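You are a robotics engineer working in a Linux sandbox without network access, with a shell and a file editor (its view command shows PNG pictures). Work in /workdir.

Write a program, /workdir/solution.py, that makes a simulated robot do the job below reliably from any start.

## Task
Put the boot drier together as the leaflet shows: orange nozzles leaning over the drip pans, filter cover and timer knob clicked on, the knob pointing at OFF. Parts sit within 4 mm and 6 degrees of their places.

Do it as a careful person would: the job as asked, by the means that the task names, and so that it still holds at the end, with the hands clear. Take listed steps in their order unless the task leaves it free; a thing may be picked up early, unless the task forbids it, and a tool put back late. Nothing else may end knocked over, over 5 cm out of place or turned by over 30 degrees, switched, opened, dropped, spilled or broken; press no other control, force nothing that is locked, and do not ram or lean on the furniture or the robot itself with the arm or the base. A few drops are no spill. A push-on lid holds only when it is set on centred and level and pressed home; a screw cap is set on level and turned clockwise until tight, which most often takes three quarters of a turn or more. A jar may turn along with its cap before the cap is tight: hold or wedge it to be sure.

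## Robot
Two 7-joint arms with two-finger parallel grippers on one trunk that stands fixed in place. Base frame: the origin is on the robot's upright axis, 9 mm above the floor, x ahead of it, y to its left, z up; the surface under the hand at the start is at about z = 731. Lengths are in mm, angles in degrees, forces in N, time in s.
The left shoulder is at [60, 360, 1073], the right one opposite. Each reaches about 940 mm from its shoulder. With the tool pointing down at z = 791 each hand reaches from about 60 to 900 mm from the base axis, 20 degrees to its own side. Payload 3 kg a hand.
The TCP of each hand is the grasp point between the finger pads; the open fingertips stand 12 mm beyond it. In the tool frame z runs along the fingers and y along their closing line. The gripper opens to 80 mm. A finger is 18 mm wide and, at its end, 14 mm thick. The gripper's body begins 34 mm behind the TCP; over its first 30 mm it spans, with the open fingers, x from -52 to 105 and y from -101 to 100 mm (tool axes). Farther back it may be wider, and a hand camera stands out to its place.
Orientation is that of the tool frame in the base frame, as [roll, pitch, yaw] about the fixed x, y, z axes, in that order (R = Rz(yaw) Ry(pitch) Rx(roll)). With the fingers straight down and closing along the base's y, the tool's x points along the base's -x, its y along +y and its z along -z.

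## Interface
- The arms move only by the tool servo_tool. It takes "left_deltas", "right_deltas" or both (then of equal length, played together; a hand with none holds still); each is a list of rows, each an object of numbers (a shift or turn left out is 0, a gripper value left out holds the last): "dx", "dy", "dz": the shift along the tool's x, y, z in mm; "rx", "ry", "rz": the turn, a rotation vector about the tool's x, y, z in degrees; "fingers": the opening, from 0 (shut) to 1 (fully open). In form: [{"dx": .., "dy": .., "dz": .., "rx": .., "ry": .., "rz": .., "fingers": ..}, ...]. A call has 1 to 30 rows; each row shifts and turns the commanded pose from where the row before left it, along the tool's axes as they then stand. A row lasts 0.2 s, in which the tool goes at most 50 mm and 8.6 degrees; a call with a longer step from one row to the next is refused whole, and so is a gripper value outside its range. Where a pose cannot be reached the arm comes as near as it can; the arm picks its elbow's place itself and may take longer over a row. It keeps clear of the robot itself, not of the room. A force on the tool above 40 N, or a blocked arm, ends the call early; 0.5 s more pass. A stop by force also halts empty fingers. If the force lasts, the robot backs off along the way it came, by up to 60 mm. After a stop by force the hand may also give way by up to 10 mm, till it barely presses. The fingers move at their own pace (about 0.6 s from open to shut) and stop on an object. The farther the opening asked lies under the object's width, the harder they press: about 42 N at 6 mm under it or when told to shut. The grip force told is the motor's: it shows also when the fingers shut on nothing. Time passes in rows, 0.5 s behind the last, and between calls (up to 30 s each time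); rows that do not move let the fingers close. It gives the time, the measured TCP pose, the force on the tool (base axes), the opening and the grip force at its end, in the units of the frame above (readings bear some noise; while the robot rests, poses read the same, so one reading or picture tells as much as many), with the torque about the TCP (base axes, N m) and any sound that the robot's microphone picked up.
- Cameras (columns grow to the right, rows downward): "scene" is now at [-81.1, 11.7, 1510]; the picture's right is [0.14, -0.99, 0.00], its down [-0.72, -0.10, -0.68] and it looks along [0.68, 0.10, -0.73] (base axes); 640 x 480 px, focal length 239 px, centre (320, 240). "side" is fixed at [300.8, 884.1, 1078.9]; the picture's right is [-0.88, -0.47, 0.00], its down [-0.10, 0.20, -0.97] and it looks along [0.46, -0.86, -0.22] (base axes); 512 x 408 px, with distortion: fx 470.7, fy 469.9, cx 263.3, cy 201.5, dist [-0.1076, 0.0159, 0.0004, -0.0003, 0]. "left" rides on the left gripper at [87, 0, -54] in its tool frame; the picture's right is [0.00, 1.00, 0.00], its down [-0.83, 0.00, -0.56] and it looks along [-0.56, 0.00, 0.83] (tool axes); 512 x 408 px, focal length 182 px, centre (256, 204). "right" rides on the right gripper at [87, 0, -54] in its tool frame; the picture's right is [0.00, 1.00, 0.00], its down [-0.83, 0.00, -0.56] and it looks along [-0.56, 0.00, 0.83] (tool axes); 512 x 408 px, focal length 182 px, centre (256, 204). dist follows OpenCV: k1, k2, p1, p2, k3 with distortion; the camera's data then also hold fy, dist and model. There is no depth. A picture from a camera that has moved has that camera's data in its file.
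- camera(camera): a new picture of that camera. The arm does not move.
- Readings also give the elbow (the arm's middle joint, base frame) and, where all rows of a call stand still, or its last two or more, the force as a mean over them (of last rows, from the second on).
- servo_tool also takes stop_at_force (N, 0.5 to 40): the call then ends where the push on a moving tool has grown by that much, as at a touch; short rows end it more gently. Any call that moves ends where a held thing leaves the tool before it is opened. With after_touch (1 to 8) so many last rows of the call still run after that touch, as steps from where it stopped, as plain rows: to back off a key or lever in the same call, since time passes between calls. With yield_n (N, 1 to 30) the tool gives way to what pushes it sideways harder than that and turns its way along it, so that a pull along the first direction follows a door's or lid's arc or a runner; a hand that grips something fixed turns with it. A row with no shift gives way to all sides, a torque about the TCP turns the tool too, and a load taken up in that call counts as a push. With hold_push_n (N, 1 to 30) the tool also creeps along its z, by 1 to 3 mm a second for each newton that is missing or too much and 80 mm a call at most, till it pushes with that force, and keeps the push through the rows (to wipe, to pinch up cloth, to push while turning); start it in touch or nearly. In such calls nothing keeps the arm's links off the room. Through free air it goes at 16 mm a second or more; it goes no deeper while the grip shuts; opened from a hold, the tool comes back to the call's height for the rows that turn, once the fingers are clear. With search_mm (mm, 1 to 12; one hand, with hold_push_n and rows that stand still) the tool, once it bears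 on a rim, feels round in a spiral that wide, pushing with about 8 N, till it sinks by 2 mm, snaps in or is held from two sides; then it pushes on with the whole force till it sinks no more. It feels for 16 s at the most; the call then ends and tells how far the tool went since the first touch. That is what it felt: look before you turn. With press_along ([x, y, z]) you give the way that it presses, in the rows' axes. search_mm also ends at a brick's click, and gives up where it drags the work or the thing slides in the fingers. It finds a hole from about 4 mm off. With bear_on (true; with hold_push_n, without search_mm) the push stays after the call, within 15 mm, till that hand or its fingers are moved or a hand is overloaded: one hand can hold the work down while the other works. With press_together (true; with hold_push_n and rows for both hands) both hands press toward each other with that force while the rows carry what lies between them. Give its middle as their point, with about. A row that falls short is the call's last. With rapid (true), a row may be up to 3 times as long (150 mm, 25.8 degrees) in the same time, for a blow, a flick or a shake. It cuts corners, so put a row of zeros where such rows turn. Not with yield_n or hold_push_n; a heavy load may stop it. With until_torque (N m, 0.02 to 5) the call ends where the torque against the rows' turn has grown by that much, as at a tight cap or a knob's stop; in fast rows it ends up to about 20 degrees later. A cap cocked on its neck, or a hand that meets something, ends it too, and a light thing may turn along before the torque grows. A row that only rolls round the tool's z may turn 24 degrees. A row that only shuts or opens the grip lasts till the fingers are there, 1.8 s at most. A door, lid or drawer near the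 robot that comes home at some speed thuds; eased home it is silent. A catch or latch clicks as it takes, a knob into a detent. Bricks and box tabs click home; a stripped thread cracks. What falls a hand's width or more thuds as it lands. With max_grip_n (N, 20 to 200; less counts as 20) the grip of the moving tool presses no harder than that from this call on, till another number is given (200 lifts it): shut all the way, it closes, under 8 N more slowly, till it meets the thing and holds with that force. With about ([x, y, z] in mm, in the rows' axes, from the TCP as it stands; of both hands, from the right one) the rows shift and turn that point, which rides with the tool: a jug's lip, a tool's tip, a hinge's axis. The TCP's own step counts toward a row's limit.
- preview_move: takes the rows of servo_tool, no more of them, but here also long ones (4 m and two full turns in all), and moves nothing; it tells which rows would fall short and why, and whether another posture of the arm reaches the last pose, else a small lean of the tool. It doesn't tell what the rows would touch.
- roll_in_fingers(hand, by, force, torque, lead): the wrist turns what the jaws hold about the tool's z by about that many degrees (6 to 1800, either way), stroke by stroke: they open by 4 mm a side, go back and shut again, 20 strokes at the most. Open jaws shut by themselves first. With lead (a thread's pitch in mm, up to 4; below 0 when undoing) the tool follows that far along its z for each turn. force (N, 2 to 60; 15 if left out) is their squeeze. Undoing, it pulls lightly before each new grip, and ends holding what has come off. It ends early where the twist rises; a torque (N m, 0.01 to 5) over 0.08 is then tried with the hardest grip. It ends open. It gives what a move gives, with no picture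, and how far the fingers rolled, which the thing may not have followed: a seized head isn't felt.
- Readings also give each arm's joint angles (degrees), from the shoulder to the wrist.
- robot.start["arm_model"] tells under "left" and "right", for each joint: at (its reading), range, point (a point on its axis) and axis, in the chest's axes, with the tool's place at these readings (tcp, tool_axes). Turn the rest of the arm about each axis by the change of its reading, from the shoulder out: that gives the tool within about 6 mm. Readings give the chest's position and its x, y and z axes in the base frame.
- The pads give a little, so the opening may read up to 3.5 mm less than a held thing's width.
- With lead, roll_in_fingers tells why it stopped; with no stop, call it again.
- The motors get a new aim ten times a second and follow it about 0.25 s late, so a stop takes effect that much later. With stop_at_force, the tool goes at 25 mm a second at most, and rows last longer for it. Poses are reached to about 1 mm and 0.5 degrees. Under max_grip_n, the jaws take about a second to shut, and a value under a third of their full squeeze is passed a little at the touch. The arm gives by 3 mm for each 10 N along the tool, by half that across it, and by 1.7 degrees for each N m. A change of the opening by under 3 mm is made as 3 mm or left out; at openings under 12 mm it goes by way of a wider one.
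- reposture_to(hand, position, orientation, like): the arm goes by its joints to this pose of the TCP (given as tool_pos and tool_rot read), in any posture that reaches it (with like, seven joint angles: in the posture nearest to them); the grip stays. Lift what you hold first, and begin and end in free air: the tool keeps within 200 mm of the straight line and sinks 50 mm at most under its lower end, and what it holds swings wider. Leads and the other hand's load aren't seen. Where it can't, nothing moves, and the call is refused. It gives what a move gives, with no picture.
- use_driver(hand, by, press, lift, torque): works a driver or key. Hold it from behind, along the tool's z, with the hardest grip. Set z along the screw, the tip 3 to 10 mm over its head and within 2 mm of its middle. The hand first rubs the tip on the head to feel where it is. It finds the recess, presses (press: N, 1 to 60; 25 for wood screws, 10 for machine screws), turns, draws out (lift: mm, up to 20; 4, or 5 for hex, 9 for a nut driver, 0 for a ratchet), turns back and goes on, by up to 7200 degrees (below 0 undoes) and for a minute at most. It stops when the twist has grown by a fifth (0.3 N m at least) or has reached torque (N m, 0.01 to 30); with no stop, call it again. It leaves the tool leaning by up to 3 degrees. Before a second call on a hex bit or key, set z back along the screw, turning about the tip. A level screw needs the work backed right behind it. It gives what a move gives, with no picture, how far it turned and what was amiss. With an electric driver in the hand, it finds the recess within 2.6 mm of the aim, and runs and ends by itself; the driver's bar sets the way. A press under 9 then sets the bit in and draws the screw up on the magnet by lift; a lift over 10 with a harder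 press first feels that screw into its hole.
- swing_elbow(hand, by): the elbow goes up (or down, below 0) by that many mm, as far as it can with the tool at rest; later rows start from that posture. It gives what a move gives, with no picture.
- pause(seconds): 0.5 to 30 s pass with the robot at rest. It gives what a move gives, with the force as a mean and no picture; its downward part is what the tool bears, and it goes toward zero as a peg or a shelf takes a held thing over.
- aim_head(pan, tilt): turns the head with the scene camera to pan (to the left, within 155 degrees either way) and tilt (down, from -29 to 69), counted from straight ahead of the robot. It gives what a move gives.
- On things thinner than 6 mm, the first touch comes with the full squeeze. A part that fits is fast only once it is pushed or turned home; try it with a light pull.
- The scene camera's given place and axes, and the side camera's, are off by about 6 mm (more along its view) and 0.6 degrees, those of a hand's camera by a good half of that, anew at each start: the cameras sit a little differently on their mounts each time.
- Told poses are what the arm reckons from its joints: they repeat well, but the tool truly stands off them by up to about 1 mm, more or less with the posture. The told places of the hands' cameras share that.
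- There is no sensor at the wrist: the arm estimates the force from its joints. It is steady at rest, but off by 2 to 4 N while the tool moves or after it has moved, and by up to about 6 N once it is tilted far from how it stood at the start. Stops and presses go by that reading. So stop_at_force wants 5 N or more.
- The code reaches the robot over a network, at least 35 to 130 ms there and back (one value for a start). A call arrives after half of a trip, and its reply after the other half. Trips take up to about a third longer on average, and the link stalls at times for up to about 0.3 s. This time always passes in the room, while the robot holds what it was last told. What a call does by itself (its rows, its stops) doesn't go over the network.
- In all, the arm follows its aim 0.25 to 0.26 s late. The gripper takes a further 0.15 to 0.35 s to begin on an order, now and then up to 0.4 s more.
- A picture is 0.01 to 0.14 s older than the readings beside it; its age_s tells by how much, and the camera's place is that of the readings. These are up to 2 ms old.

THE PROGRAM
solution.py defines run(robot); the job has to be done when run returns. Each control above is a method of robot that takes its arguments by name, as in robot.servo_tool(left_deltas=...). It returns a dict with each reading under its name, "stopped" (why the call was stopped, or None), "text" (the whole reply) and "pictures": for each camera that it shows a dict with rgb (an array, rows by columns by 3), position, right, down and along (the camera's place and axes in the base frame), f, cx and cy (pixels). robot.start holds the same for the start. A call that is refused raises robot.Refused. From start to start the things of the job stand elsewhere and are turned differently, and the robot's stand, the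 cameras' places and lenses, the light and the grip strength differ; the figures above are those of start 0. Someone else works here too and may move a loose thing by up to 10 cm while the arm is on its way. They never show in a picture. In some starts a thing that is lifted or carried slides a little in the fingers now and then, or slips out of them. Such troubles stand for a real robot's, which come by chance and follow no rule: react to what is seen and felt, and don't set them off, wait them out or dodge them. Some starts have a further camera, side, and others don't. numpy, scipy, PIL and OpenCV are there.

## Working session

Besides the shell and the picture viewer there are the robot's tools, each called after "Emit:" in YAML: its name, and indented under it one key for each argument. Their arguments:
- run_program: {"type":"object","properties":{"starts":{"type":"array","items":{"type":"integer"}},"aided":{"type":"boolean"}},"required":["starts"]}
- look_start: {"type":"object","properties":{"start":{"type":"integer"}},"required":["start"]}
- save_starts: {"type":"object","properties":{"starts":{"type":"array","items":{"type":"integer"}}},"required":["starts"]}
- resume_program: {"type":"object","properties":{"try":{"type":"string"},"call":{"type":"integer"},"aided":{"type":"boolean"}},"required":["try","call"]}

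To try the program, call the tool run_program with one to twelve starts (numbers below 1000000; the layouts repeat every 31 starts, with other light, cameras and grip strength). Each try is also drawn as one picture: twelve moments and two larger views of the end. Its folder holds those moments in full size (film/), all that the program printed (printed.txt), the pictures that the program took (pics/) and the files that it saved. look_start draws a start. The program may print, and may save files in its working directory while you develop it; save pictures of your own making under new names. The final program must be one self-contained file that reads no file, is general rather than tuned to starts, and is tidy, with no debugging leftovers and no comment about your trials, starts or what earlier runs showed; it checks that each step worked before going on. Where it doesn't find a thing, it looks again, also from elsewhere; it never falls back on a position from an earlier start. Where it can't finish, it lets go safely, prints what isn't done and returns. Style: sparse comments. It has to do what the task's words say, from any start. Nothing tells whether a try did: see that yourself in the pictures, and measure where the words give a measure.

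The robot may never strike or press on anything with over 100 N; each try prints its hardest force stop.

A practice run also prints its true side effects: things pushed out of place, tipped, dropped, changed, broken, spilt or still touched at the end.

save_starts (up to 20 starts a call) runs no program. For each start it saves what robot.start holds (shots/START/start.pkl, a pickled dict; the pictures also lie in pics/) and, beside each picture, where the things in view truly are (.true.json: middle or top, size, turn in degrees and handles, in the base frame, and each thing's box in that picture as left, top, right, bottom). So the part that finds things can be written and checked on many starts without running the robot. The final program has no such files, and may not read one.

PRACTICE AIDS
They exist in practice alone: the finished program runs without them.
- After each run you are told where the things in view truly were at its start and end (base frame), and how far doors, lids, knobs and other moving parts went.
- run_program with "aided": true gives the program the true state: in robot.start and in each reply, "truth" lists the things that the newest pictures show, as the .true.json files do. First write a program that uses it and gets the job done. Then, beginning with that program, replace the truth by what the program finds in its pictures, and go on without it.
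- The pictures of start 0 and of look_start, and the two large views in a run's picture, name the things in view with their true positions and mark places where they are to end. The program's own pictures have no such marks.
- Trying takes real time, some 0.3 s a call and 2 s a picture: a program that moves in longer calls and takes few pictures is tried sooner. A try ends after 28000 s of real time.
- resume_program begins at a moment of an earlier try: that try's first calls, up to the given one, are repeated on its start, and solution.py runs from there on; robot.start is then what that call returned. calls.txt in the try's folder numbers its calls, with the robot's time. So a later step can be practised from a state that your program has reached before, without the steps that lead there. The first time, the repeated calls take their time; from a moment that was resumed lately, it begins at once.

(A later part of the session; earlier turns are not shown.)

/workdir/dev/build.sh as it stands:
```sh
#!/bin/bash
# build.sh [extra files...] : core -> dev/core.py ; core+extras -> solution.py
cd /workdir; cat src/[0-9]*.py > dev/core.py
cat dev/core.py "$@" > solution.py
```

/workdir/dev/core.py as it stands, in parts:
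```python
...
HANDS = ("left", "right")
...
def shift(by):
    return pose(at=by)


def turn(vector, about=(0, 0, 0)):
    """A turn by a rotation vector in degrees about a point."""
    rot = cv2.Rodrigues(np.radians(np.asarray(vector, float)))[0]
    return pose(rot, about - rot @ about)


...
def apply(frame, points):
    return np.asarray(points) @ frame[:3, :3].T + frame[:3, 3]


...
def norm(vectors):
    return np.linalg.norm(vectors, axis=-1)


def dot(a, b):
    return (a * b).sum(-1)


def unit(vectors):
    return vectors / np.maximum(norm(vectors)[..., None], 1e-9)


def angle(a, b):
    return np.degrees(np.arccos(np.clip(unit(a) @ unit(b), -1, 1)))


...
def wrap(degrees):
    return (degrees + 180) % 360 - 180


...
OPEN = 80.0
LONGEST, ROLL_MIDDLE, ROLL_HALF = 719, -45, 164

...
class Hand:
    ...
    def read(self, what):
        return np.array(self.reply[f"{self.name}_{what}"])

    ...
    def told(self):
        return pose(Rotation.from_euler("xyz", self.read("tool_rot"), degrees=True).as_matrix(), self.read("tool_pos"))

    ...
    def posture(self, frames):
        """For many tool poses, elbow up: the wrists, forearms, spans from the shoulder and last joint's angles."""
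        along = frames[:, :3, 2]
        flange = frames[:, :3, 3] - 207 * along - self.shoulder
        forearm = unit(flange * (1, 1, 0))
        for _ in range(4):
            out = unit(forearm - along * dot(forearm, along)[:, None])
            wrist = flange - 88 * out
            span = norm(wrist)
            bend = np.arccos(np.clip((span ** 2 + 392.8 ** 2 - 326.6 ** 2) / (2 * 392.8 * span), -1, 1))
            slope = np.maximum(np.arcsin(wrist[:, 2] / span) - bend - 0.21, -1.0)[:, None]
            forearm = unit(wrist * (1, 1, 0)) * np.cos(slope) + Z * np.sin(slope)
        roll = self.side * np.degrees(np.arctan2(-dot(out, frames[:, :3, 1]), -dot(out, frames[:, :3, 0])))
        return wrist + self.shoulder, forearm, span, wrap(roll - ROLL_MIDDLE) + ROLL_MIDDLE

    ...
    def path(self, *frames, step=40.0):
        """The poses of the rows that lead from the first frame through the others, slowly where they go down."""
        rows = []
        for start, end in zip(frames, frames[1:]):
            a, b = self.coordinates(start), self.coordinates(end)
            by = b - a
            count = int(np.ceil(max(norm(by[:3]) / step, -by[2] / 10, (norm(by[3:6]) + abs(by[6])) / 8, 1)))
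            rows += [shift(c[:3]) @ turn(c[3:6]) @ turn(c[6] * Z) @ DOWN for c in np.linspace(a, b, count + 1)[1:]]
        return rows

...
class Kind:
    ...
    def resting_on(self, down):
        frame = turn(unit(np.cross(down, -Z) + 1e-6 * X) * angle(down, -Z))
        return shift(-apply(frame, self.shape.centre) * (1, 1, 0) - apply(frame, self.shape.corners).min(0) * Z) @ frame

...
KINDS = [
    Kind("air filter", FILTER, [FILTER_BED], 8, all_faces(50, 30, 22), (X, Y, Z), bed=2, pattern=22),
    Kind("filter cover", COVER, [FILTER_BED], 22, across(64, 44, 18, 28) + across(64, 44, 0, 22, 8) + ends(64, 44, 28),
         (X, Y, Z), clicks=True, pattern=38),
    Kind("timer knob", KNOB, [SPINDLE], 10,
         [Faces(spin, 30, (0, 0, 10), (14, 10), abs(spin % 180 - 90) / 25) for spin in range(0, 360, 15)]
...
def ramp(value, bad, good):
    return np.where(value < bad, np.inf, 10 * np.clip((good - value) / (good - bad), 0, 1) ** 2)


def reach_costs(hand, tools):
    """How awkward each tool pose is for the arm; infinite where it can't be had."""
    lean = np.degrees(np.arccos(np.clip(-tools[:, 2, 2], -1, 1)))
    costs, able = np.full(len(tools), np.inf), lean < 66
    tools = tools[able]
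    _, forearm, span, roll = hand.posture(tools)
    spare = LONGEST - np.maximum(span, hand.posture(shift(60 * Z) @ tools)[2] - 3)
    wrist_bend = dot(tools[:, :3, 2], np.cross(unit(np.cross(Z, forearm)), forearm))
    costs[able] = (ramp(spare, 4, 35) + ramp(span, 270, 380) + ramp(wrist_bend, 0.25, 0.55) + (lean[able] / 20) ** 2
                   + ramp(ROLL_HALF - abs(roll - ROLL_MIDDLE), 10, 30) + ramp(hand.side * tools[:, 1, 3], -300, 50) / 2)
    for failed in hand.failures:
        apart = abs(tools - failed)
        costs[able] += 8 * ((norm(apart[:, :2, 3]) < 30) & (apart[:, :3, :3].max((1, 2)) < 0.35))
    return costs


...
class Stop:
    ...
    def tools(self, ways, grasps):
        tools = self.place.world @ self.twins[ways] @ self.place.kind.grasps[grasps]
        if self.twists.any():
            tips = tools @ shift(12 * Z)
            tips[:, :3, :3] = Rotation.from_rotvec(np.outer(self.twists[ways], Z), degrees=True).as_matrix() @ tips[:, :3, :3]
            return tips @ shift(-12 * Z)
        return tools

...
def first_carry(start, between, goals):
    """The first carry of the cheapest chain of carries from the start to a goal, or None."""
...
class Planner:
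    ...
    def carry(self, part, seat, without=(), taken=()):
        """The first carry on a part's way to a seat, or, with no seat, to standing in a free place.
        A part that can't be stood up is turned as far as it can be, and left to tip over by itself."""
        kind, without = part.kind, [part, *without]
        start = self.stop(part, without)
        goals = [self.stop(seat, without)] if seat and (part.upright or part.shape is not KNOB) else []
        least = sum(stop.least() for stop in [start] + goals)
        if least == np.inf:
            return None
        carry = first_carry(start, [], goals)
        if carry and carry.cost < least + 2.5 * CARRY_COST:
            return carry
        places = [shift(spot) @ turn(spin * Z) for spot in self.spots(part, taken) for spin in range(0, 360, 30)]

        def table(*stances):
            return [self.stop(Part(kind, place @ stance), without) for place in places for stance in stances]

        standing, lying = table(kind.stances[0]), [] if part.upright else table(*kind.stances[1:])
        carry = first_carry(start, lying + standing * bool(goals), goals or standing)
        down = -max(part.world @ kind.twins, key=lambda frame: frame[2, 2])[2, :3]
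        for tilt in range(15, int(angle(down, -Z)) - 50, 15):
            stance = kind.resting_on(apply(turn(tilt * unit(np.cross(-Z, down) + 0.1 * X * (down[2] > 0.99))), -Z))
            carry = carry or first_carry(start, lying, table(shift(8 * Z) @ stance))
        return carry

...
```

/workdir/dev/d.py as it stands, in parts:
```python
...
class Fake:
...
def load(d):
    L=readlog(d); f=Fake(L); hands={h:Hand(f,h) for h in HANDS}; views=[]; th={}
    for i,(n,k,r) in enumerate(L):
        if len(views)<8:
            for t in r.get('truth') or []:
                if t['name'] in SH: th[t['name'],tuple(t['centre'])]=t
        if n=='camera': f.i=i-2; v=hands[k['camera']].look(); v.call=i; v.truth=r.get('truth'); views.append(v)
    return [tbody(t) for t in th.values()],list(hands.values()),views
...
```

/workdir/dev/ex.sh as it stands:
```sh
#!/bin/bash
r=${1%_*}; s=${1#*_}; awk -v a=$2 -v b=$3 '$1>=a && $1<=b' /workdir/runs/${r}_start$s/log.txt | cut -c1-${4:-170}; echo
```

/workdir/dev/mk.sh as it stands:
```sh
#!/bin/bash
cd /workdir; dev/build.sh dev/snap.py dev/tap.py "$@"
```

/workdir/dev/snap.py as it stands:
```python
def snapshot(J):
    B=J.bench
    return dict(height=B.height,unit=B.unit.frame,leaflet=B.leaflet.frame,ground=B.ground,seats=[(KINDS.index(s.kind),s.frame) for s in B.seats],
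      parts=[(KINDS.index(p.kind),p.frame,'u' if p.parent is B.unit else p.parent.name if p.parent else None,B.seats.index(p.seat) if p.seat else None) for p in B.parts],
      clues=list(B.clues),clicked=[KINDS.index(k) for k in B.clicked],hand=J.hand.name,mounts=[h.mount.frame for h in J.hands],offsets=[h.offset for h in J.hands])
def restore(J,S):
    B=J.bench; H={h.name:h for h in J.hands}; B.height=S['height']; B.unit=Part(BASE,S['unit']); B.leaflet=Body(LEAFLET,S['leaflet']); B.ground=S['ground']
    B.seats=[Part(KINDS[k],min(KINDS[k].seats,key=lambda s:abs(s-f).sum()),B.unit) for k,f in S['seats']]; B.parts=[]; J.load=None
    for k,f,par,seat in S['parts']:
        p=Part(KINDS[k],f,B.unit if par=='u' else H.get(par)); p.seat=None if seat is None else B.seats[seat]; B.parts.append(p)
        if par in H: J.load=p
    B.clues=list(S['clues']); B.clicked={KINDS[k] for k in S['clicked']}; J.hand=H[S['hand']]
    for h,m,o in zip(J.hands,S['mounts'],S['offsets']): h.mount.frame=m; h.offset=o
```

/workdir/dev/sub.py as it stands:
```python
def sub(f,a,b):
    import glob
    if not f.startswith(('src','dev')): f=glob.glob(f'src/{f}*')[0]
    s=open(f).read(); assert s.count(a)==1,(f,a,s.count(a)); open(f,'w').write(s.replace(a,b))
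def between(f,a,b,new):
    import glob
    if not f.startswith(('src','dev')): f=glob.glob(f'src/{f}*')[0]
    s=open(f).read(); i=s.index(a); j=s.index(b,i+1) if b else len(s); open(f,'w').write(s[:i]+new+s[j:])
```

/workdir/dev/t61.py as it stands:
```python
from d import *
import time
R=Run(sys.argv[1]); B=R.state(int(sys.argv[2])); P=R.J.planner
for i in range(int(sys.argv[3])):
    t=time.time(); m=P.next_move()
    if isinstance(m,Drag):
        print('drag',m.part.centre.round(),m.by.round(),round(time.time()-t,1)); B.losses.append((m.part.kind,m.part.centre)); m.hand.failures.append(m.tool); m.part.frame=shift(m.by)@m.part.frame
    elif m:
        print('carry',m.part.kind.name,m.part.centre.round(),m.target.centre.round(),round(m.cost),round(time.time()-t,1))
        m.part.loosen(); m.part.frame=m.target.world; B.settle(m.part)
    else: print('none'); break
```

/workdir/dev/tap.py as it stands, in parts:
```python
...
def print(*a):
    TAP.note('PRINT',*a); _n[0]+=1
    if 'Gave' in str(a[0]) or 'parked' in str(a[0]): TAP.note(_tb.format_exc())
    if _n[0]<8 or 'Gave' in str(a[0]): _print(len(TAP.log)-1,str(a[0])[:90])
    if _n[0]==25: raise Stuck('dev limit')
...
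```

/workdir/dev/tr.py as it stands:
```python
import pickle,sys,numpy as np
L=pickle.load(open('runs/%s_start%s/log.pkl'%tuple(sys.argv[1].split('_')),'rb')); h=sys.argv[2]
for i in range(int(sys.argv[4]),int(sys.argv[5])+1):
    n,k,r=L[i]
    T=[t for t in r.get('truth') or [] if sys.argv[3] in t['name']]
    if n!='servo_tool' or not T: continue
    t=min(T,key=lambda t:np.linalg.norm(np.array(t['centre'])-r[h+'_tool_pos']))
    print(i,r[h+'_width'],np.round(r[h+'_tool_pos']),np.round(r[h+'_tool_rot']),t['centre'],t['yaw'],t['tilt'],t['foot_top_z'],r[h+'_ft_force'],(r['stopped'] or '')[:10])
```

```bash
cd /workdir && export OMP_NUM_THREADS=1 && cat > dev/t66.py <<'E'
from d import *
import glob
far={}; sp=[]
for d in sorted(glob.glob('runs/0[1-9]*')):
    try: L=pickle.load(open(d+'/log.pkl','rb'))
    except Exception: continue
    if L[0][2].get('clock',1)>0: continue
    H=[Hand(Fake(L),n) for n in HANDS]
    T=[t for i in range(min(28,len(L))) for t in (L[i][2].get('truth') or []) if t['name'] in [k.name for k in KINDS]]
    if T: far[int(d.split('start')[1])]=max((round(min(norm(h.shoulder-t['centre']) for h in H)),t['name'].split()[0][0]+t['name'].split()[1][:2]) for t in T)
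    for n,k,r in L:
        for h in H:
            if h.name+'_deltas' in k:
                h.reply=r; s=h.posture(h.told[None])[2][0]
                if s>708: sp.append((round(s),round(h.read('joint angles')[3]),'out of reach' in r['text']))
print(len(far),sorted(((v[0],v[1],k) for k,v in far.items()),reverse=True)[:12])
sp=np.array(sp)
for s in range(709,724): 
    m=sp[sp[:,0]==s]
    if len(m): print(s,len(m),'j4',m[:,1].min(),int(np.median(m[:,1])),m[:,1].max(),'short',m[:,2].sum(),end=' | ')
E
python3 dev/t66.py
```

```text
88 [(965, 'bdu', 358), (958, 'bdu', 108), (956, 'bno', 0), (955, 'bno', 310), (953, 'bdu', 317), (951, 'bno', 62), (951, 'bdu', 7), (948, 'bdu', 348), (937, 'gdu', 313), (936, 'gdu', 96), (935, 'gdu', 344), (933, 'cbl', 28)]
709 60 j4 43 46 48 short 0 | 710 64 j4 43 45 84 short 0 | 711 72 j4 40 44 46 short 0 | 712 57 j4 40 43 47 short 0 | 713 35 j4 38 42 44 short 0 | 714 20 j4 36 42 44 short 0 | 715 10 j4 38 39 41 short 0 | 716 7 j4 34 37 40 short 0 | 717 2 j4 37 37 37 short 0 | 718 3 j4 25 28 34 short 2 | 719 24 j4 22 26 33 short 16 | 720 4 j4 24 25 28 short 4 | 
```

```bash
cd /workdir && export OMP_NUM_THREADS=1 && python3 - <<'E'
import sys; sys.path.insert(0,'dev')
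from sub import *
between('60','    _, forearm, span, roll = hand.posture(tools)\n    spare','    for failed in hand.failures','''    wrist, forearm, span, roll = hand.posture(tools)
    spare = LONGEST - np.maximum(span, hand.posture(shift(60 * Z) @ tools)[2] - 3)
    wrist_bend = np.minimum(dot(tools[:, :3, 2], np.cross(unit(np.cross(Z, forearm)), forearm)),
                            dot(unit((tools @ shift(-FLANGE * Z))[:, :3, 3] - wrist), forearm) + 0.05)
    costs[able] = (1.3 * ramp(spare, -1, 35) + 3 * ramp(spare, -1, 5) + ramp(span, 270, 380)
                   + ramp(wrist_bend, 0.25, 0.55) + ramp(ROLL_HALF - abs(roll - ROLL_MIDDLE), 10, 30)
                   + (lean[able] / 20) ** 2 + ramp(hand.side * tools[:, 1, 3], -300, 50) / 2)
''')
sub('40','LONGEST, ROLL_MIDDLE, ROLL_HALF = 719, -45, 164','LONGEST, FLANGE, ROLL_MIDDLE, ROLL_HALF = 719, 207, -45, 164')
sub('40','- 207 * along','- FLANGE * along')
sub('40','''            by = b - a
''','''            if abs(wrap(b[6] - a[6])) < 20:
                b[6] = a[6] + wrap(b[6] - a[6])
            by = b - a
''')
sub('65','''        for tilt in range(15, int(angle(down, -Z)) - 50, 15):
            stance = kind.resting_on(apply(turn(tilt * unit(np.cross(-Z, down) + 0.1 * X * (down[2] > 0.99))), -Z))
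            carry = carry or first_carry(start, lying, table(shift(8 * Z) @ stance))
''','''        axis = unit(np.cross(-Z, down) + 0.1 * X * (down[2] > 0.99))
        for tilt, up in [(10, 0), (10, 4), (10, 8)] + [(tilt, 8) for tilt in range(15, 130, 15)]:
            if not carry and tilt < angle(down, -Z) - 50:
                carry = first_carry(start, lying, table(shift(up * Z) @ kind.resting_on(apply(turn(tilt * axis), -Z))))
''')
E
dev/mk.sh; sed -i "s/m.target.centre.round(),round(m.cost)/m.target.centre.round(),'tilt',round(angle(m.target.world[:3,2],Z)),round(m.cost)/" dev/t61.py; python3 dev/t61.py 034_354 456 1;python3 dev/t61.py 034_354 495 1; python3 dev/t61.py 034_354 436 2; python3 dev/t61.py 034_358 290 9
```

```text
carry boot nozzle [ 480. -120.  764.] [ 480. -120.  794.] tilt 10 48 1.3
carry boot nozzle [318. -94. 764.] [400.   0. 794.] tilt 10 53 1.3
carry boot nozzle [771. -58. 764.] [ 480. -120.  764.] tilt 92 78 1.2
carry boot nozzle [ 480. -120.  764.] [ 480. -120.  794.] tilt 10 48 0.9
carry glove paddle [791. -79. 877.] [791. -79. 876.] tilt 0 19 4.9
carry boot duct [925.  43. 787.] [500.  40. 787.] tilt 0 87 0.4
carry boot duct [500.  40. 787.] [ 814. -225.  839.] tilt 0 17 0.4
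carry boot duct [ 954. -398.  787.] [771.  -9. 839.] tilt 0 59 0.2
carry boot nozzle [645. 132. 784.] [ 801. -228.  913.] tilt 0 21 0.4
carry boot nozzle [ 844. -332.  784.] [759. -12. 914.] tilt 0 21 0.1
none
```

Emit:
run_program:
  starts: [354,358,362,363,364,365,366,367,368,369,370,371]
  aided: true

```text
start 354: the program ran to its end; ended at 796 s after 422 calls; force stops 0; side effects: none; picture: runs/035_start354/film.png
truly, at the start (base frame, mm): drier unit middle [644.0, 141.0, 783.0], turned -92.0 degrees; boot duct middle [574.0, 367.0, 795.0], turned -80.0 degrees; boot nozzle middle [783.0, 444.0, 793.0], turned -23.0 degrees; glove duct middle [573.0, -57.0, 775.0], turned -25.0 degrees; glove paddle middle [418.0, 156.0, 794.0], turned -3.0 degrees; drip pan middle [461.0, 406.0, 757.0], turned -22.0 degrees; boot duct middle [562.0, -169.0, 795.0], turned -150.0 degrees; boot nozzle middle [739.0, -135.0, 793.0], turned -133.0 degrees; glove duct middle [763.0, -50.0, 775.0], turned -8.0 degrees; glove paddle middle [517.0, -277.0, 794.0], turned 36.0 degrees; drip pan middle [466.0, -48.0, 757.0], turned -63.0 degrees; air filter middle [405.0, 305.0, 759.0], turned 24.0 degrees; cedar block middle [630.0, -221.0, 761.0], turned 22.0 degrees; filter cover middle [496.0, 172.0, 762.0], turned 166.0 degrees; timer knob middle [664.0, -54.0, 758.0], turned 42.0 degrees
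truly, at the end (base frame, mm): drier unit middle [644.0, 141.0, 783.0], turned -92.0 degrees; boot duct middle [697.0, 249.0, 848.0], turned 88.0 degrees; boot nozzle middle [683.0, 250.0, 923.0], turned -93.0 degrees; glove duct middle [700.0, 177.0, 828.0], turned 87.0 degrees; glove paddle middle [701.0, 177.0, 886.0], turned 87.0 degrees; drip pan middle [611.0, 248.0, 810.0], turned -92.0 degrees; boot duct middle [688.0, 30.0, 848.0], turned 87.0 degrees; boot nozzle middle [674.0, 30.0, 923.0], turned -93.0 degrees; glove duct middle [697.0, 101.0, 828.0], turned -92.0 degrees; glove paddle middle [698.0, 102.0, 886.0], turned 88.0 degrees; drip pan middle [602.0, 37.0, 810.0], turned -92.0 degrees; air filter middle [604.0, 173.0, 813.0], turned -92.0 degrees; cedar block middle [653.0, 141.0, 814.0], turned 25.0 degrees; filter cover middle [604.0, 173.0, 815.0], turned 88.0 degrees; timer knob middle [597.0, 103.0, 811.0], turned -92.0 degrees; splash guard middle [591.0, -826.0, 759.0], turned -88.0 degrees

start 358: the program ran to its end; ended at 797 s after 433 calls; force stops 0; side effects: none; picture: runs/035_start358/film.png
truly, at the start (base frame, mm): drier unit middle [745.0, -127.0, 776.0], turned -79.0 degrees; boot duct middle [925.0, 42.0, 788.0], turned 176.0 degrees; boot nozzle middle [645.0, 133.0, 786.0], turned 180.0 degrees; glove duct middle [577.0, -273.0, 768.0], turned 141.0 degrees; glove paddle middle [446.0, -134.0, 787.0], turned 143.0 degrees; drip pan middle [449.0, 33.0, 750.0], turned -156.0 degrees; boot duct middle [954.0, -400.0, 788.0], turned -100.0 degrees; boot nozzle middle [843.0, -333.0, 786.0], turned -8.0 degrees; glove duct middle [763.0, -359.0, 768.0], turned 109.0 degrees; glove paddle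 middle [906.0, -198.0, 787.0], turned 159.0 degrees; drip pan middle [669.0, -364.0, 750.0], turned 92.0 degrees; air filter middle [564.0, 30.0, 752.0], turned 65.0 degrees; cedar block middle [717.0, -510.0, 754.0], turned 145.0 degrees; filter cover middle [593.0, -102.0, 755.0], turned 168.0 degrees; timer knob middle [513.0, -377.0, 751.0], turned -2.0 degrees
truly, at the end (base frame, mm): drier unit middle [745.0, -127.0, 776.0], turned -79.0 degrees; boot duct middle [813.0, -227.0, 841.0], turned -79.0 degrees; boot nozzle middle [800.0, -229.0, 916.0], turned -79.0 degrees; glove duct middle [790.0, -80.0, 821.0], turned -79.0 degrees; glove paddle middle [790.0, -79.0, 879.0], turned 101.0 degrees; drip pan middle [688.0, -31.0, 803.0], turned -79.0 degrees; boot duct middle [771.0, -10.0, 841.0], turned -79.0 degrees; boot nozzle middle [757.0, -12.0, 916.0], turned -79.0 degrees; glove duct middle [806.0, -155.0, 821.0], turned 101.0 degrees; glove paddle middle [806.0, -154.0, 879.0], turned -79.0 degrees; drip pan middle [727.0, -238.0, 803.0], turned 101.0 degrees; air filter middle [698.0, -105.0, 807.0], turned -79.0 degrees; cedar block middle [753.0, -126.0, 807.0], turned -45.0 degrees; filter cover middle [698.0, -106.0, 808.0], turned -79.0 degrees; timer knob middle [707.0, -175.0, 804.0], turned -80.0 degrees
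85 things have changed round the timer knob
294 the glove paddle doesn't sit as it should

start 362: the program ran to its end; ended at 828 s after 460 calls; force stops 0; side effects: none; picture: runs/035_start362/film.png
truly, at the start (base frame, mm): drier unit middle [721.0, 23.0, 771.0], turned -96.0 degrees; boot duct middle [627.0, 360.0, 783.0], turned -117.0 degrees; boot nozzle middle [826.0, 255.0, 781.0], turned -112.0 degrees; glove duct middle [556.0, 316.0, 763.0], turned -127.0 degrees; glove paddle middle [906.0, 178.0, 782.0], turned 76.0 degrees; drip pan middle [707.0, 317.0, 745.0], turned 43.0 degrees; boot duct middle [852.0, -311.0, 783.0], turned -124.0 degrees; boot nozzle middle [742.0, -258.0, 781.0], turned -161.0 degrees; glove duct middle [839.0, -111.0, 763.0], turned -7.0 degrees; glove paddle middle [670.0, -305.0, 782.0], turned -99.0 degrees; drip pan middle [660.0, -196.0, 745.0], turned -20.0 degrees; air filter middle [572.0, 155.0, 747.0], turned -107.0 degrees; cedar block middle [450.0, -213.0, 749.0], turned 47.0 degrees; filter cover middle [547.0, -12.0, 750.0], turned 144.0 degrees; timer knob middle [556.0, -106.0, 746.0], turned 31.0 degrees
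truly, at the end (base frame, mm): drier unit middle [721.0, 23.0, 771.0], turned -96.0 degrees; boot duct middle [757.0, -91.0, 836.0], turned -96.0 degrees; boot nozzle middle [767.0, 128.0, 911.0], turned -96.0 degrees; glove duct middle [779.0, 55.0, 816.0], turned -96.0 degrees; glove paddle middle [779.0, 54.0, 874.0], turned 84.0 degrees; drip pan middle [673.0, -78.0, 798.0], turned 84.0 degrees; boot duct middle [781.0, 127.0, 836.0], turned -96.0 degrees; boot nozzle middle [744.0, -90.0, 911.0], turned -96.0 degrees; glove duct middle [771.0, -21.0, 816.0], turned 84.0 degrees; glove paddle middle [771.0, -21.0, 874.0], turned -96.0 degrees; drip pan middle [695.0, 132.0, 798.0], turned 84.0 degrees; air filter middle [682.0, 57.0, 801.0], turned -96.0 degrees; cedar block middle [729.0, 22.0, 802.0], turned 50.0 degrees; filter cover middle [682.0, 57.0, 803.0], turned 84.0 degrees; timer knob middle [671.0, -12.0, 799.0], turned -98.0 degrees; splash guard middle [526.0, -864.0, 747.0], turned -99.0 degrees
316 the glove paddle doesn't sit as it should

start 363: the program ran to its end; ended at 971 s after 531 calls; force stops 0; side effects: none; picture: runs/035_start363/film.png
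truly, at the start (base frame, mm): drier unit middle [694.0, 85.0, 766.0], turned -89.0 degrees; boot duct middle [628.0, 316.0, 778.0], turned -76.0 degrees; boot nozzle middle [827.0, 335.0, 776.0], turned -128.0 degrees; glove duct middle [838.0, 119.0, 758.0], turned 129.0 degrees; glove paddle middle [691.0, 415.0, 777.0], turned 26.0 degrees; drip pan middle [526.0, 272.0, 740.0], turned -135.0 degrees; boot duct middle [617.0, -135.0, 778.0], turned -74.0 degrees; boot nozzle middle [726.0, -306.0, 776.0], turned 16.0 degrees; glove duct middle [434.0, -79.0, 758.0], turned -118.0 degrees; glove paddle middle [526.0, -164.0, 777.0], turned -115.0 degrees; drip pan middle [807.0, -142.0, 740.0], turned -23.0 degrees; air filter middle [473.0, 176.0, 742.0], turned 87.0 degrees; cedar block middle [396.0, -192.0, 744.0], turned -115.0 degrees; filter cover middle [507.0, 32.0, 745.0], turned -128.0 degrees; timer knob middle [565.0, -259.0, 741.0], turned -2.0 degrees
truly, at the end (base frame, mm): drier unit middle [694.0, 85.0, 766.0], turned -89.0 degrees; boot duct middle [740.0, 196.0, 831.0], turned 91.0 degrees; boot nozzle middle [727.0, 196.0, 906.0], turned -89.0 degrees; glove duct middle [748.0, 124.0, 811.0], turned 91.0 degrees; glove paddle middle [748.0, 48.0, 869.0], turned -90.0 degrees; drip pan middle [658.0, -21.0, 793.0], turned 91.0 degrees; boot duct middle [743.0, -24.0, 831.0], turned -89.0 degrees; boot nozzle middle [730.0, -24.0, 906.0], turned -89.0 degrees; glove duct middle [748.0, 48.0, 811.0], turned -90.0 degrees; glove paddle middle [748.0, 124.0, 869.0], turned -89.0 degrees; drip pan middle [655.0, 189.0, 793.0], turned 91.0 degrees; air filter middle [651.0, 114.0, 797.0], turned 90.0 degrees; cedar block middle [702.0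, 85.0, 797.0], turned 124.0 degrees; filter cover middle [651.0, 114.0, 798.0], turned -89.0 degrees; timer knob middle [648.0, 44.0, 794.0], turned -90.0 degrees; splash guard middle [547.0, -861.0, 742.0], turned -95.0 degrees
61 the filter cover left the fingers
223 the glove duct left the fingers
290 the glove duct left the fingers
359 the glove paddle left the fingers

start 364: the program ran to its end; ended at 691 s after 388 calls; force stops 0; side effects: none; picture: runs/035_start364/film.png
truly, at the start (base frame, mm): drier unit middle [762.0, -34.0, 783.0], turned -77.0 degrees; boot duct middle [864.0, 167.0, 795.0], turned 27.0 degrees; boot nozzle middle [837.0, 271.0, 793.0], turned -73.0 degrees; glove duct middle [746.0, 374.0, 775.0], turned -49.0 degrees; glove paddle middle [748.0, 208.0, 794.0], turned 96.0 degrees; drip pan middle [551.0, 171.0, 757.0], turned 122.0 degrees; boot duct middle [828.0, -394.0, 795.0], turned 15.0 degrees; boot nozzle middle [764.0, -248.0, 793.0], turned -14.0 degrees; glove duct middle [553.0, -230.0, 775.0], turned -45.0 degrees; glove paddle middle [585.0, -365.0, 794.0], turned -70.0 degrees; drip pan middle [648.0, -262.0, 757.0], turned -180.0 degrees; air filter middle [571.0, 4.0, 759.0], turned -89.0 degrees; cedar block middle [645.0, -144.0, 761.0], turned 101.0 degrees; filter cover middle [531.0, -124.0, 762.0], turned 146.0 degrees; timer knob middle [692.0, -381.0, 758.0], turned -17.0 degrees
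truly, at the end (base frame, mm): drier unit middle [762.0, -34.0, 783.0], turned -77.0 degrees; boot duct middle [785.0, 84.0, 848.0], turned -77.0 degrees; boot nozzle middle [772.0, 80.0, 923.0], turned -76.0 degrees; glove duct middle [807.0, 15.0, 828.0], turned 103.0 degrees; glove paddle middle [807.0, 15.0, 886.0], turned 103.0 degrees; drip pan middle [702.0, 60.0, 810.0], turned 103.0 degrees; boot duct middle [834.0, -131.0, 848.0], turned 103.0 degrees; boot nozzle middle [821.0, -134.0, 923.0], turned -78.0 degrees; glove duct middle [823.0, -59.0, 828.0], turned 103.0 degrees; glove paddle middle [823.0, -60.0, 886.0], turned 103.0 degrees; drip pan middle [750.0, -146.0, 810.0], turned -77.0 degrees; air filter middle [715.0, -14.0, 813.0], turned -77.0 degrees; cedar block middle [770.0, -32.0, 814.0], turned -70.0 degrees; filter cover middle [715.0, -14.0, 815.0], turned 103.0 degrees; timer knob middle [727.0, -84.0, 811.0], turned -77.0 degrees
87 things have changed round the timer knob

start 365: the program ran to its end; ended at 883 s after 480 calls; force stops 0; side effects: none; picture: runs/035_start365/film.png
truly, at the start (base frame, mm): drier unit middle [740.0, -65.0, 767.0], turned -82.0 degrees; boot duct middle [736.0, 204.0, 779.0], turned -121.0 degrees; boot nozzle middle [628.0, 245.0, 776.0], turned -22.0 degrees; glove duct middle [836.0, 305.0, 759.0], turned 102.0 degrees; glove paddle middle [807.0, 141.0, 777.0], turned -63.0 degrees; drip pan middle [500.0, 117.0, 740.0], turned -173.0 degrees; boot duct middle [741.0, -256.0, 779.0], turned 127.0 degrees; boot nozzle middle [852.0, -397.0, 776.0], turned -98.0 degrees; glove duct middle [656.0, -257.0, 759.0], turned 33.0 degrees; glove paddle middle [875.0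, -139.0, 777.0], turned -165.0 degrees; drip pan middle [541.0, -175.0, 740.0], turned 27.0 degrees; air filter middle [585.0, 101.0, 742.0], turned 155.0 degrees; cedar block middle [732.0, -357.0, 744.0], turned -5.0 degrees; filter cover middle [580.0, -68.0, 745.0], turned 143.0 degrees; timer knob middle [542.0, -278.0, 741.0], turned 44.0 degrees
truly, at the end (base frame, mm): drier unit middle [740.0, -65.0, 767.0], turned -82.0 degrees; boot duct middle [771.0, 51.0, 832.0], turned -82.0 degrees; boot nozzle middle [757.0, 48.0, 906.0], turned -82.0 degrees; glove duct middle [787.0, -20.0, 812.0], turned 98.0 degrees; glove paddle middle [788.0, -19.0, 869.0], turned -81.0 degrees; drip pan middle [687.0, 34.0, 793.0], turned -81.0 degrees; boot duct middle [804.0, -167.0, 832.0], turned 99.0 degrees; boot nozzle middle [790.0, -169.0, 906.0], turned -81.0 degrees; glove duct middle [799.0, -95.0, 812.0], turned 98.0 degrees; glove paddle middle [799.0, -95.0, 869.0], turned -82.0 degrees; drip pan middle [717.0, -175.0, 793.0], turned 98.0 degrees; air filter middle [694.0, -41.0, 796.0], turned 98.0 degrees; cedar block middle [748.0, -64.0, 797.0], turned 73.0 degrees; filter cover middle [694.0, -41.0, 798.0], turned 98.0 degrees; timer knob middle [700.0, -111.0, 794.0], turned -83.0 degrees
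94 the timer knob left the fingers
240 the glove duct isn't where it was
309 the glove paddle hangs askew

start 366: the program ran to its end; ended at 746 s after 407 calls; force stops 0; side effects: none; picture: runs/035_start366/film.png
truly, at the start (base frame, mm): drier unit middle [703.0, 42.0, 773.0], turned -85.0 degrees; boot duct middle [442.0, 112.0, 786.0], turned -167.0 degrees; boot nozzle middle [806.0, 344.0, 783.0], turned -4.0 degrees; glove duct middle [735.0, 232.0, 766.0], turned -14.0 degrees; glove paddle middle [524.0, 286.0, 784.0], turned -49.0 degrees; drip pan middle [604.0, 233.0, 747.0], turned -83.0 degrees; boot duct middle [447.0, -41.0, 786.0], turned -6.0 degrees; boot nozzle middle [650.0, -325.0, 783.0], turned -97.0 degrees; glove duct middle [556.0, -288.0, 766.0], turned -50.0 degrees; glove paddle middle [681.0, -227.0, 784.0], turned -115.0 degrees; drip pan middle [545.0, -174.0, 747.0], turned -105.0 degrees; air filter middle [561.0, 105.0, 749.0], turned -92.0 degrees; cedar block middle [404.0, -199.0, 751.0], turned 177.0 degrees; filter cover middle [532.0, -38.0, 752.0], turned 158.0 degrees; timer knob middle [657.0, -159.0, 748.0], turned 94.0 degrees
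truly, at the end (base frame, mm): drier unit middle [703.0, 42.0, 773.0], turned -85.0 degrees; boot duct middle [742.0, 156.0, 838.0], turned -85.0 degrees; boot nozzle middle [728.0, 155.0, 913.0], turned -85.0 degrees; glove duct middle [760.0, 9.0, 818.0], turned 95.0 degrees; glove paddle middle [754.0, 84.0, 876.0], turned -85.0 degrees; drip pan middle [657.0, 144.0, 800.0], turned -85.0 degrees; boot duct middle [760.0, -63.0, 838.0], turned -85.0 degrees; boot nozzle middle [746.0, -64.0, 913.0], turned -85.0 degrees; glove duct middle [754.0, 85.0, 818.0], turned -85.0 degrees; glove paddle middle [760.0, 9.0, 876.0], turned -85.0 degrees; drip pan middle [674.0, -65.0, 800.0], turned -85.0 degrees; air filter middle [659.0, 69.0, 802.0], turned 95.0 degrees; cedar block middle [711.0, 43.0, 804.0], turned -40.0 degrees; filter cover middle [659.0, 69.0, 805.0], turned -85.0 degrees; timer knob middle [661.0, -1.0, 801.0], turned -87.0 degrees; splash guard middle [605.0, -897.0, 749.0], turned -88.0 degrees

start 367: the program ran to its end; ended at 797 s after 423 calls; force stops 0; side effects: none; picture: runs/035_start367/film.png
truly, at the start (base frame, mm): drier unit middle [717.0, 116.0, 767.0], turned -97.0 degrees; boot duct middle [864.0, 96.0, 779.0], turned -4.0 degrees; boot nozzle middle [772.0, 360.0, 776.0], turned 16.0 degrees; glove duct middle [894.0, 303.0, 759.0], turned 43.0 degrees; glove paddle middle [711.0, 331.0, 777.0], turned -98.0 degrees; drip pan middle [548.0, 320.0, 740.0], turned 24.0 degrees; boot duct middle [659.0, -77.0, 779.0], turned 103.0 degrees; boot nozzle middle [701.0, -197.0, 776.0], turned -106.0 degrees; glove duct middle [572.0, 35.0, 759.0], turned 110.0 degrees; glove paddle middle [702.0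, -322.0, 777.0], turned 72.0 degrees; drip pan middle [574.0, -98.0, 740.0], turned -84.0 degrees; air filter middle [536.0, 163.0, 742.0], turned -32.0 degrees; cedar block middle [449.0, 47.0, 744.0], turned 95.0 degrees; filter cover middle [565.0, 99.0, 745.0], turned 175.0 degrees; timer knob middle [561.0, -241.0, 741.0], turned 79.0 degrees; leaflet middle [975.0, -250.0, 864.0], turned -100.0 degrees
truly, at the end (base frame, mm): drier unit middle [717.0, 116.0, 767.0], turned -97.0 degrees; boot duct middle [778.0, 219.0, 832.0], turned -97.0 degrees; boot nozzle middle [765.0, 220.0, 906.0], turned -97.0 degrees; glove duct middle [775.0, 147.0, 812.0], turned -97.0 degrees; glove paddle middle [775.0, 147.0, 869.0], turned -96.0 degrees; drip pan middle [692.0, 225.0, 793.0], turned 83.0 degrees; boot duct middle [751.0, 1.0, 832.0], turned 83.0 degrees; boot nozzle middle [737.0, 3.0, 906.0], turned -97.0 degrees; glove duct middle [766.0, 71.0, 812.0], turned 84.0 degrees; glove paddle middle [766.0, 71.0, 869.0], turned 84.0 degrees; drip pan middle [666.0, 16.0, 793.0], turned -97.0 degrees; air filter middle [678.0, 151.0, 797.0], turned -97.0 degrees; cedar block middle [725.0, 115.0, 797.0], turned -138.0 degrees; filter cover middle [679.0, 151.0, 798.0], turned -97.0 degrees; timer knob middle [666.0, 82.0, 794.0], turned -97.0 degrees; splash guard middle [565.0, -822.0, 742.0], turned -95.0 degrees
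46 the air filter isn't where it was
118 things have changed round the timer knob

start 368: the program ran to its end; ended at 790 s after 438 calls; force stops 0; side effects: none; picture: runs/035_start368/film.png
truly, at the start (base frame, mm): drier unit middle [705.0, 111.0, 775.0], turned -95.0 degrees; boot duct middle [495.0, 303.0, 788.0], turned -159.0 degrees; boot nozzle middle [719.0, 395.0, 785.0], turned 87.0 degrees; glove duct middle [761.0, 324.0, 768.0], turned -29.0 degrees; glove paddle middle [677.0, 476.0, 786.0], turned -1.0 degrees; drip pan middle [602.0, 391.0, 749.0], turned -173.0 degrees; boot duct middle [725.0, -95.0, 788.0], turned 124.0 degrees; boot nozzle middle [620.0, -109.0, 785.0], turned 3.0 degrees; glove duct middle [861.0, 237.0, 768.0], turned -17.0 degrees; glove paddle middle [500.0, 93.0, 786.0], turned -5.0 degrees; drip pan middle [548.0, -13.0, 749.0], turned -178.0 degrees; air filter middle [545.0, 197.0, 751.0], turned -62.0 degrees; cedar block middle [605.0, -219.0, 753.0], turned 25.0 degrees; filter cover middle [464.0, 171.0, 754.0], turned 94.0 degrees; timer knob middle [465.0, -55.0, 750.0], turned -164.0 degrees
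truly, at the end (base frame, mm): drier unit middle [705.0, 111.0, 775.0], turned -95.0 degrees; boot duct middle [763.0, 216.0, 840.0], turned -96.0 degrees; boot nozzle middle [750.0, 218.0, 915.0], turned -96.0 degrees; glove duct middle [755.0, 69.0, 820.0], turned -95.0 degrees; glove paddle middle [755.0, 69.0, 878.0], turned -96.0 degrees; drip pan middle [676.0, 219.0, 802.0], turned 85.0 degrees; boot duct middle [743.0, -3.0, 840.0], turned 85.0 degrees; boot nozzle middle [729.0, -1.0, 915.0], turned -95.0 degrees; glove duct middle [762.0, 144.0, 820.0], turned -95.0 degrees; glove paddle middle [763.0, 143.0, 878.0], turned 85.0 degrees; drip pan middle [657.0, 9.0, 802.0], turned -95.0 degrees; air filter middle [666.0, 144.0, 806.0], turned -95.0 degrees; cedar block middle [713.0, 111.0, 806.0], turned -79.0 degrees; filter cover middle [666.0, 145.0, 807.0], turned 85.0 degrees; timer knob middle [655.0, 75.0, 803.0], turned -95.0 degrees; splash guard middle [520.0, -785.0, 751.0], turned -98.0 degrees
142 the cedar block isn't where it was

start 369: the program ran to its end; ended at 781 s after 407 calls; force stops 0; side effects: none; picture: runs/035_start369/film.png
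truly, at the start (base frame, mm): drier unit middle [703.0, 116.0, 769.0], turned -84.0 degrees; boot duct middle [499.0, 448.0, 781.0], turned 151.0 degrees; boot nozzle middle [812.0, 339.0, 778.0], turned 167.0 degrees; glove duct middle [842.0, 157.0, 761.0], turned -26.0 degrees; glove paddle middle [563.0, 369.0, 779.0], turned 130.0 degrees; drip pan middle [415.0, 203.0, 742.0], turned -14.0 degrees; boot duct middle [798.0, -135.0, 781.0], turned -70.0 degrees; boot nozzle middle [770.0, -264.0, 778.0], turned -42.0 degrees; glove duct middle [789.0, -192.0, 761.0], turned 101.0 degrees; glove paddle middle [643.0, -166.0, 779.0], turned -10.0 degrees; drip pan middle [501.0, -131.0, 742.0], turned 96.0 degrees; air filter middle [466.0, 119.0, 744.0], turned 4.0 degrees; cedar block middle [862.0, 16.0, 746.0], turned 102.0 degrees; filter cover middle [486.0, -38.0, 748.0], turned 61.0 degrees; timer knob middle [525.0, -199.0, 743.0], turned 175.0 degrees
truly, at the end (base frame, mm): drier unit middle [656.0, 104.0, 769.0], turned -83.0 degrees; boot duct middle [691.0, 218.0, 834.0], turned -83.0 degrees; boot nozzle middle [678.0, 217.0, 908.0], turned -83.0 degrees; glove duct middle [705.0, 148.0, 814.0], turned -83.0 degrees; glove paddle middle [704.0, 147.0, 871.0], turned 97.0 degrees; drip pan middle [606.0, 205.0, 795.0], turned 97.0 degrees; boot duct middle [716.0, 0.0, 834.0], turned -84.0 degrees; boot nozzle middle [703.0, -1.0, 908.0], turned -84.0 degrees; glove duct middle [714.0, 73.0, 814.0], turned 97.0 degrees; glove paddle middle [714.0, 73.0, 871.0], turned -83.0 degrees; drip pan middle [630.0, -5.0, 795.0], turned 96.0 degrees; air filter middle [611.0, 129.0, 800.0], turned -83.0 degrees; cedar block middle [663.0, 105.0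, 799.0], turned -53.0 degrees; filter cover middle [610.0, 129.0, 801.0], turned -83.0 degrees; timer knob middle [615.0, 59.0, 797.0], turned -83.0 degrees; splash guard middle [780.0, -854.0, 744.0], turned -81.0 degrees
101 things have changed round the timer knob

start 370: the program ran to its end; ended at 749 s after 409 calls; force stops 0; side effects: none; picture: runs/035_start370/film.png
truly, at the start (base frame, mm): drier unit middle [769.0, 116.0, 776.0], turned -89.0 degrees; boot duct middle [634.0, 190.0, 789.0], turned -94.0 degrees; boot nozzle middle [600.0, 333.0, 786.0], turned 51.0 degrees; glove duct middle [625.0, 249.0, 769.0], turned 112.0 degrees; glove paddle middle [778.0, 374.0, 787.0], turned 41.0 degrees; drip pan middle [466.0, 166.0, 750.0], turned -12.0 degrees; boot duct middle [801.0, -96.0, 789.0], turned 156.0 degrees; boot nozzle middle [741.0, -324.0, 786.0], turned -164.0 degrees; glove duct middle [646.0, -267.0, 769.0], turned -14.0 degrees; glove paddle middle [637.0, -44.0, 787.0], turned -163.0 degrees; drip pan middle [616.0, -126.0, 750.0], turned -4.0 degrees; air filter middle [623.0, 23.0, 752.0], turned -105.0 degrees; cedar block middle [433.0, 84.0, 754.0], turned -99.0 degrees; filter cover middle [514.0, 71.0, 755.0], turned 176.0 degrees; timer knob middle [563.0, -240.0, 751.0], turned 125.0 degrees
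truly, at the end (base frame, mm): drier unit middle [769.0, 116.0, 776.0], turned -89.0 degrees; boot duct middle [816.0, 227.0, 841.0], turned 90.0 degrees; boot nozzle middle [802.0, 227.0, 916.0], turned -90.0 degrees; glove duct middle [822.0, 155.0, 821.0], turned 91.0 degrees; glove paddle middle [824.0, 78.0, 879.0], turned -89.0 degrees; drip pan middle [730.0, 222.0, 803.0], turned -90.0 degrees; boot duct middle [818.0, 7.0, 841.0], turned 91.0 degrees; boot nozzle middle [805.0, 6.0, 916.0], turned -89.0 degrees; glove duct middle [823.0, 79.0, 821.0], turned -89.0 degrees; glove paddle middle [822.0, 154.0, 879.0], turned -89.0 degrees; drip pan middle [731.0, 10.0, 803.0], turned -89.0 degrees; air filter middle [726.0, 146.0, 805.0], turned -89.0 degrees; cedar block middle [777.0, 117.0, 807.0], turned 151.0 degrees; filter cover middle [726.0, 146.0, 808.0], turned -89.0 degrees; timer knob middle [723.0, 76.0, 804.0], turned -90.0 degrees; splash guard middle [658.0, -861.0, 752.0], turned -88.0 degrees
90 things have changed round the timer knob
176 the drip pan isn't where it was

start 371: the program ran to its end; ended at 731 s after 397 calls; force stops 0; side effects: none; picture: runs/035_start371/film.png
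truly, at the start (base frame, mm): drier unit middle [719.0, -5.0, 778.0], turned -89.0 degrees; boot duct middle [780.0, 270.0, 790.0], turned -158.0 degrees; boot nozzle middle [643.0, 223.0, 788.0], turned -170.0 degrees; glove duct middle [849.0, 144.0, 770.0], turned -76.0 degrees; glove paddle middle [534.0, 257.0, 789.0], turned 27.0 degrees; drip pan middle [548.0, 164.0, 752.0], turned -97.0 degrees; boot duct middle [594.0, -135.0, 790.0], turned -172.0 degrees; boot nozzle middle [620.0, -307.0, 788.0], turned -46.0 degrees; glove duct middle [592.0, -78.0, 770.0], turned 88.0 degrees; glove paddle middle [669.0, -201.0, 789.0], turned -24.0 degrees; drip pan middle [456.0, -125.0, 752.0], turned -18.0 degrees; air filter middle [447.0, 80.0, 754.0], turned -101.0 degrees; cedar block middle [658.0, -409.0, 756.0], turned 85.0 degrees; filter cover middle [437.0, -32.0, 757.0], turned 165.0 degrees; timer knob middle [490.0, -215.0, 753.0], turned -62.0 degrees; leaflet middle [974.0, -316.0, 875.0], turned -96.0 degrees
truly, at the end (base frame, mm): drier unit middle [719.0, -5.0, 778.0], turned -89.0 degrees; boot duct middle [766.0, 106.0, 843.0], turned -89.0 degrees; boot nozzle middle [752.0, 105.0, 918.0], turned -89.0 degrees; glove duct middle [773.0, -42.0, 823.0], turned -89.0 degrees; glove paddle middle [772.0, 33.0, 881.0], turned 91.0 degrees; drip pan middle [680.0, 100.0, 805.0], turned 91.0 degrees; boot duct middle [768.0, -114.0, 843.0], turned 90.0 degrees; boot nozzle middle [754.0, -114.0, 918.0], turned -90.0 degrees; glove duct middle [772.0, 34.0, 823.0], turned 91.0 degrees; glove paddle middle [773.0, -43.0, 881.0], turned -89.0 degrees; drip pan middle [683.0, -110.0, 805.0], turned 91.0 degrees; air filter middle [677.0,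 25.0, 809.0], turned 91.0 degrees; cedar block middle [727.0, -5.0, 809.0], turned 167.0 degrees; filter cover middle [676.0, 25.0, 810.0], turned 91.0 degrees; timer knob middle [673.0, -45.0, 806.0], turned -89.0 degrees; splash guard middle [632.0, -968.0, 754.0], turned -89.0 degrees
163 the drip pan isn't where it was
```

```bash
cd /workdir && export OMP_NUM_THREADS=1 && python3 dev/ev.py 034 035 2>&1 | grep "^03" | sed 's/calls.*slid?//; s/_start/_/' | tr -d "'" | cut -c1-110 | paste - - ; dev/ex.sh 035_358 283 312 120 | grep -v "FOUND \[\]"; python3 dev/tr.py 035_358 right paddle 288 294;  dev/ex.sh 035_362 308 332 120 | grep -v "FOUND \[\]"
```

```text
034_350 451  16 [timer knob 0.6 z0.7 y1 t0]	034_351 378  16 [timer knob 0.7 z0.7 y-1 t0]
034_352 417  16 [timer knob 0.7 z0.7 y0 t0]	034_353 499  16 [timer knob 0.9 z0.7 y0 t0]
034_354 732  16 [timer knob 0.5 z0.7 y1 t0]	034_355 482  16 [timer knob 0.3 z0.7 y-1 t0]
034_356 386  16 [timer knob 1.1 z0.7 y2 t0]	034_357 612  16 [timer knob 0.4 z0.7 y2 t0]
034_358 362  16 [boot duct 162.4 z-52.3 y75 t0, boot nozzle 184.3 z-129.3 y-101 t0, boot duct 0.2 z0.7 y0 t180	034_359 461  16 [timer knob 0.4 z0.7 y1 t0]
034_360 540  16 [timer knob 0.7 z1.7 y0 t0]	034_361 397  16 [timer knob 0.4 z0.7 y-1 t0]
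035_354 423  16 [timer knob 0.5 z0.7 y0 t0]	035_358 434  16 [timer knob 0.5 z0.7 y-1 t0]
035_362 461  16 [timer knob 0.1 z0.7 y-2 t0]	035_363 532  16 [timer knob 0.7 z0.7 y-1 t0]
035_364 389  15 [timer knob 1.1 z0.7 y0 t0]	035_365 481  16 [timer knob 0.0 z0.7 y-1 t0]
035_366 408  16 [timer knob 0.9 z0.7 y-2 t0]	035_367 424  16 [timer knob 0.5 z0.7 y0 t0]
035_368 439  16 [timer knob 0.7 z0.7 y0 t0]	035_369 408  16 [timer knob 0.4 z1.7 y0 t0]
035_370 410  16 [timer knob 1.1 z0.7 y-1 t0]	035_371 398  16 [timer knob 1.1 z0.7 y0 t0]
285    see [ 1.4 -0.1 -0.8] U91 bd79 gp89 gd74 no80 co93 kn94 ('held', [0.0, 0.2, -0.0], [-0.1, -0.0, -0.1])
288    see [ 0.7 -0.2  0. ] U90 pa98 bd76 gp96 ce90 gp88 gd80 no78 co90 kn83 ('held', [0.1, 0.2, -0.0], [-0.1, 0.0, 0.0]
289    push 1.7 -> 1.7 True [-0.2  0.   5.3]
290    settle gp 1.7 2.0 True
294    see [ 1.1 -0.5 -0.1] U90 pa93 bd75 gp85 gp63 no83 co91 kn88
294    settle gp 0.6 5.3 False
294 PRINT the glove paddle doesn't sit as it should
306    see [-0.1  0.6 -0.1] U81 pa91 pa91 bd92 gp84 ce90 gd85 gd64 no80 co89 kn85 no72
306    settle gp 1.2 0.1 True
306    FOUND [('gp', [790.0, -79.0, 877.0], [-0.0, 0.0, 1.0], (2, 0))] missing [] 2.0s
306    see [-0. -0. -0.] U82 pa91 pa92 bd93 gp92 ce94 gd91 gd93 no80 co92 kn86 no72 gp86
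306    see [-0.  0.  0.] U82 pa91 pa93 bd93 gp93 ce94 gd91 gd93 no80 co92 kn86 no72 gp86
306 CARRY boot duct left cost 88 w 44 63.5 at [925.  43. 787.] lean 45 45 [500.  40. 787.] [12.9 -0.  92.9]

289 16.0 [795. -80. 913.] [-178.  -14.  100.] [793.0, -78.0, 879.0] 101.0 2 [832.0, 926.0] [-0.2, 0.0, 5.3] 
290 29.0 [795. -80. 913.] [-178.  -14.  100.] [790.0, -79.0, 879.0] 101.0 0 [833.0, 925.0] [-0.3, 0.5, -2.2] 
291 29.0 [794. -80. 958.] [-178.  -14.  100.] [790.0, -79.0, 879.0] 101.0 0 [833.0, 925.0] [0.4, -0.3, -1.0] 
292 29.0 [794. -79. 963.] [-178.  -14.  100.] [790.0, -79.0, 879.0] 101.0 0 [833.0, 925.0] [0.2, 1.1, -0.4] 
309    see [-0.7  0.2 -0.8] U84 pa97 gp85 ce86 gd85 gd92 no57 ('held', [-0.0, 0.0, 0.0], [-0.0, -0.0, -0.0])
311    push 2.5 -> 2.1 True [-0.9 -1.1 15. ]
312    settle gp 1.1 1.0 True
316    see [-0.9  0.  -0.9] U95 gp59 ce92 gd91 gd94 no82
316 PRINT the glove paddle doesn't sit as it should
329    see [-0.2 -0.2 -0.1] U83 pa91 bd96 co85 ce71 gd88 pa93 kn81 gd71 no77
329    settle gp 1.4 0.3 True
329    FOUND [('gp', [779.0, 54.0, 873.0], [0.0, -0.0, 1.0], (1, 0))] missing [] 1.9s
329    see [-0.1 -0.  -0. ] U85 pa91 bd97 co88 ce81 gd93 pa93 kn81 gd92 no77 gp90
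329    see [-0. -0. -0.] U85 pa92 bd97 co88 ce81 gd93 pa93 kn81 gd93 no77 gp90
329 CARRY glove paddle right cost 17 w 16.6 28.6 at [ 670. -306.  781.] lean 15 15 seat [ 2.  -0.  77.3]
```

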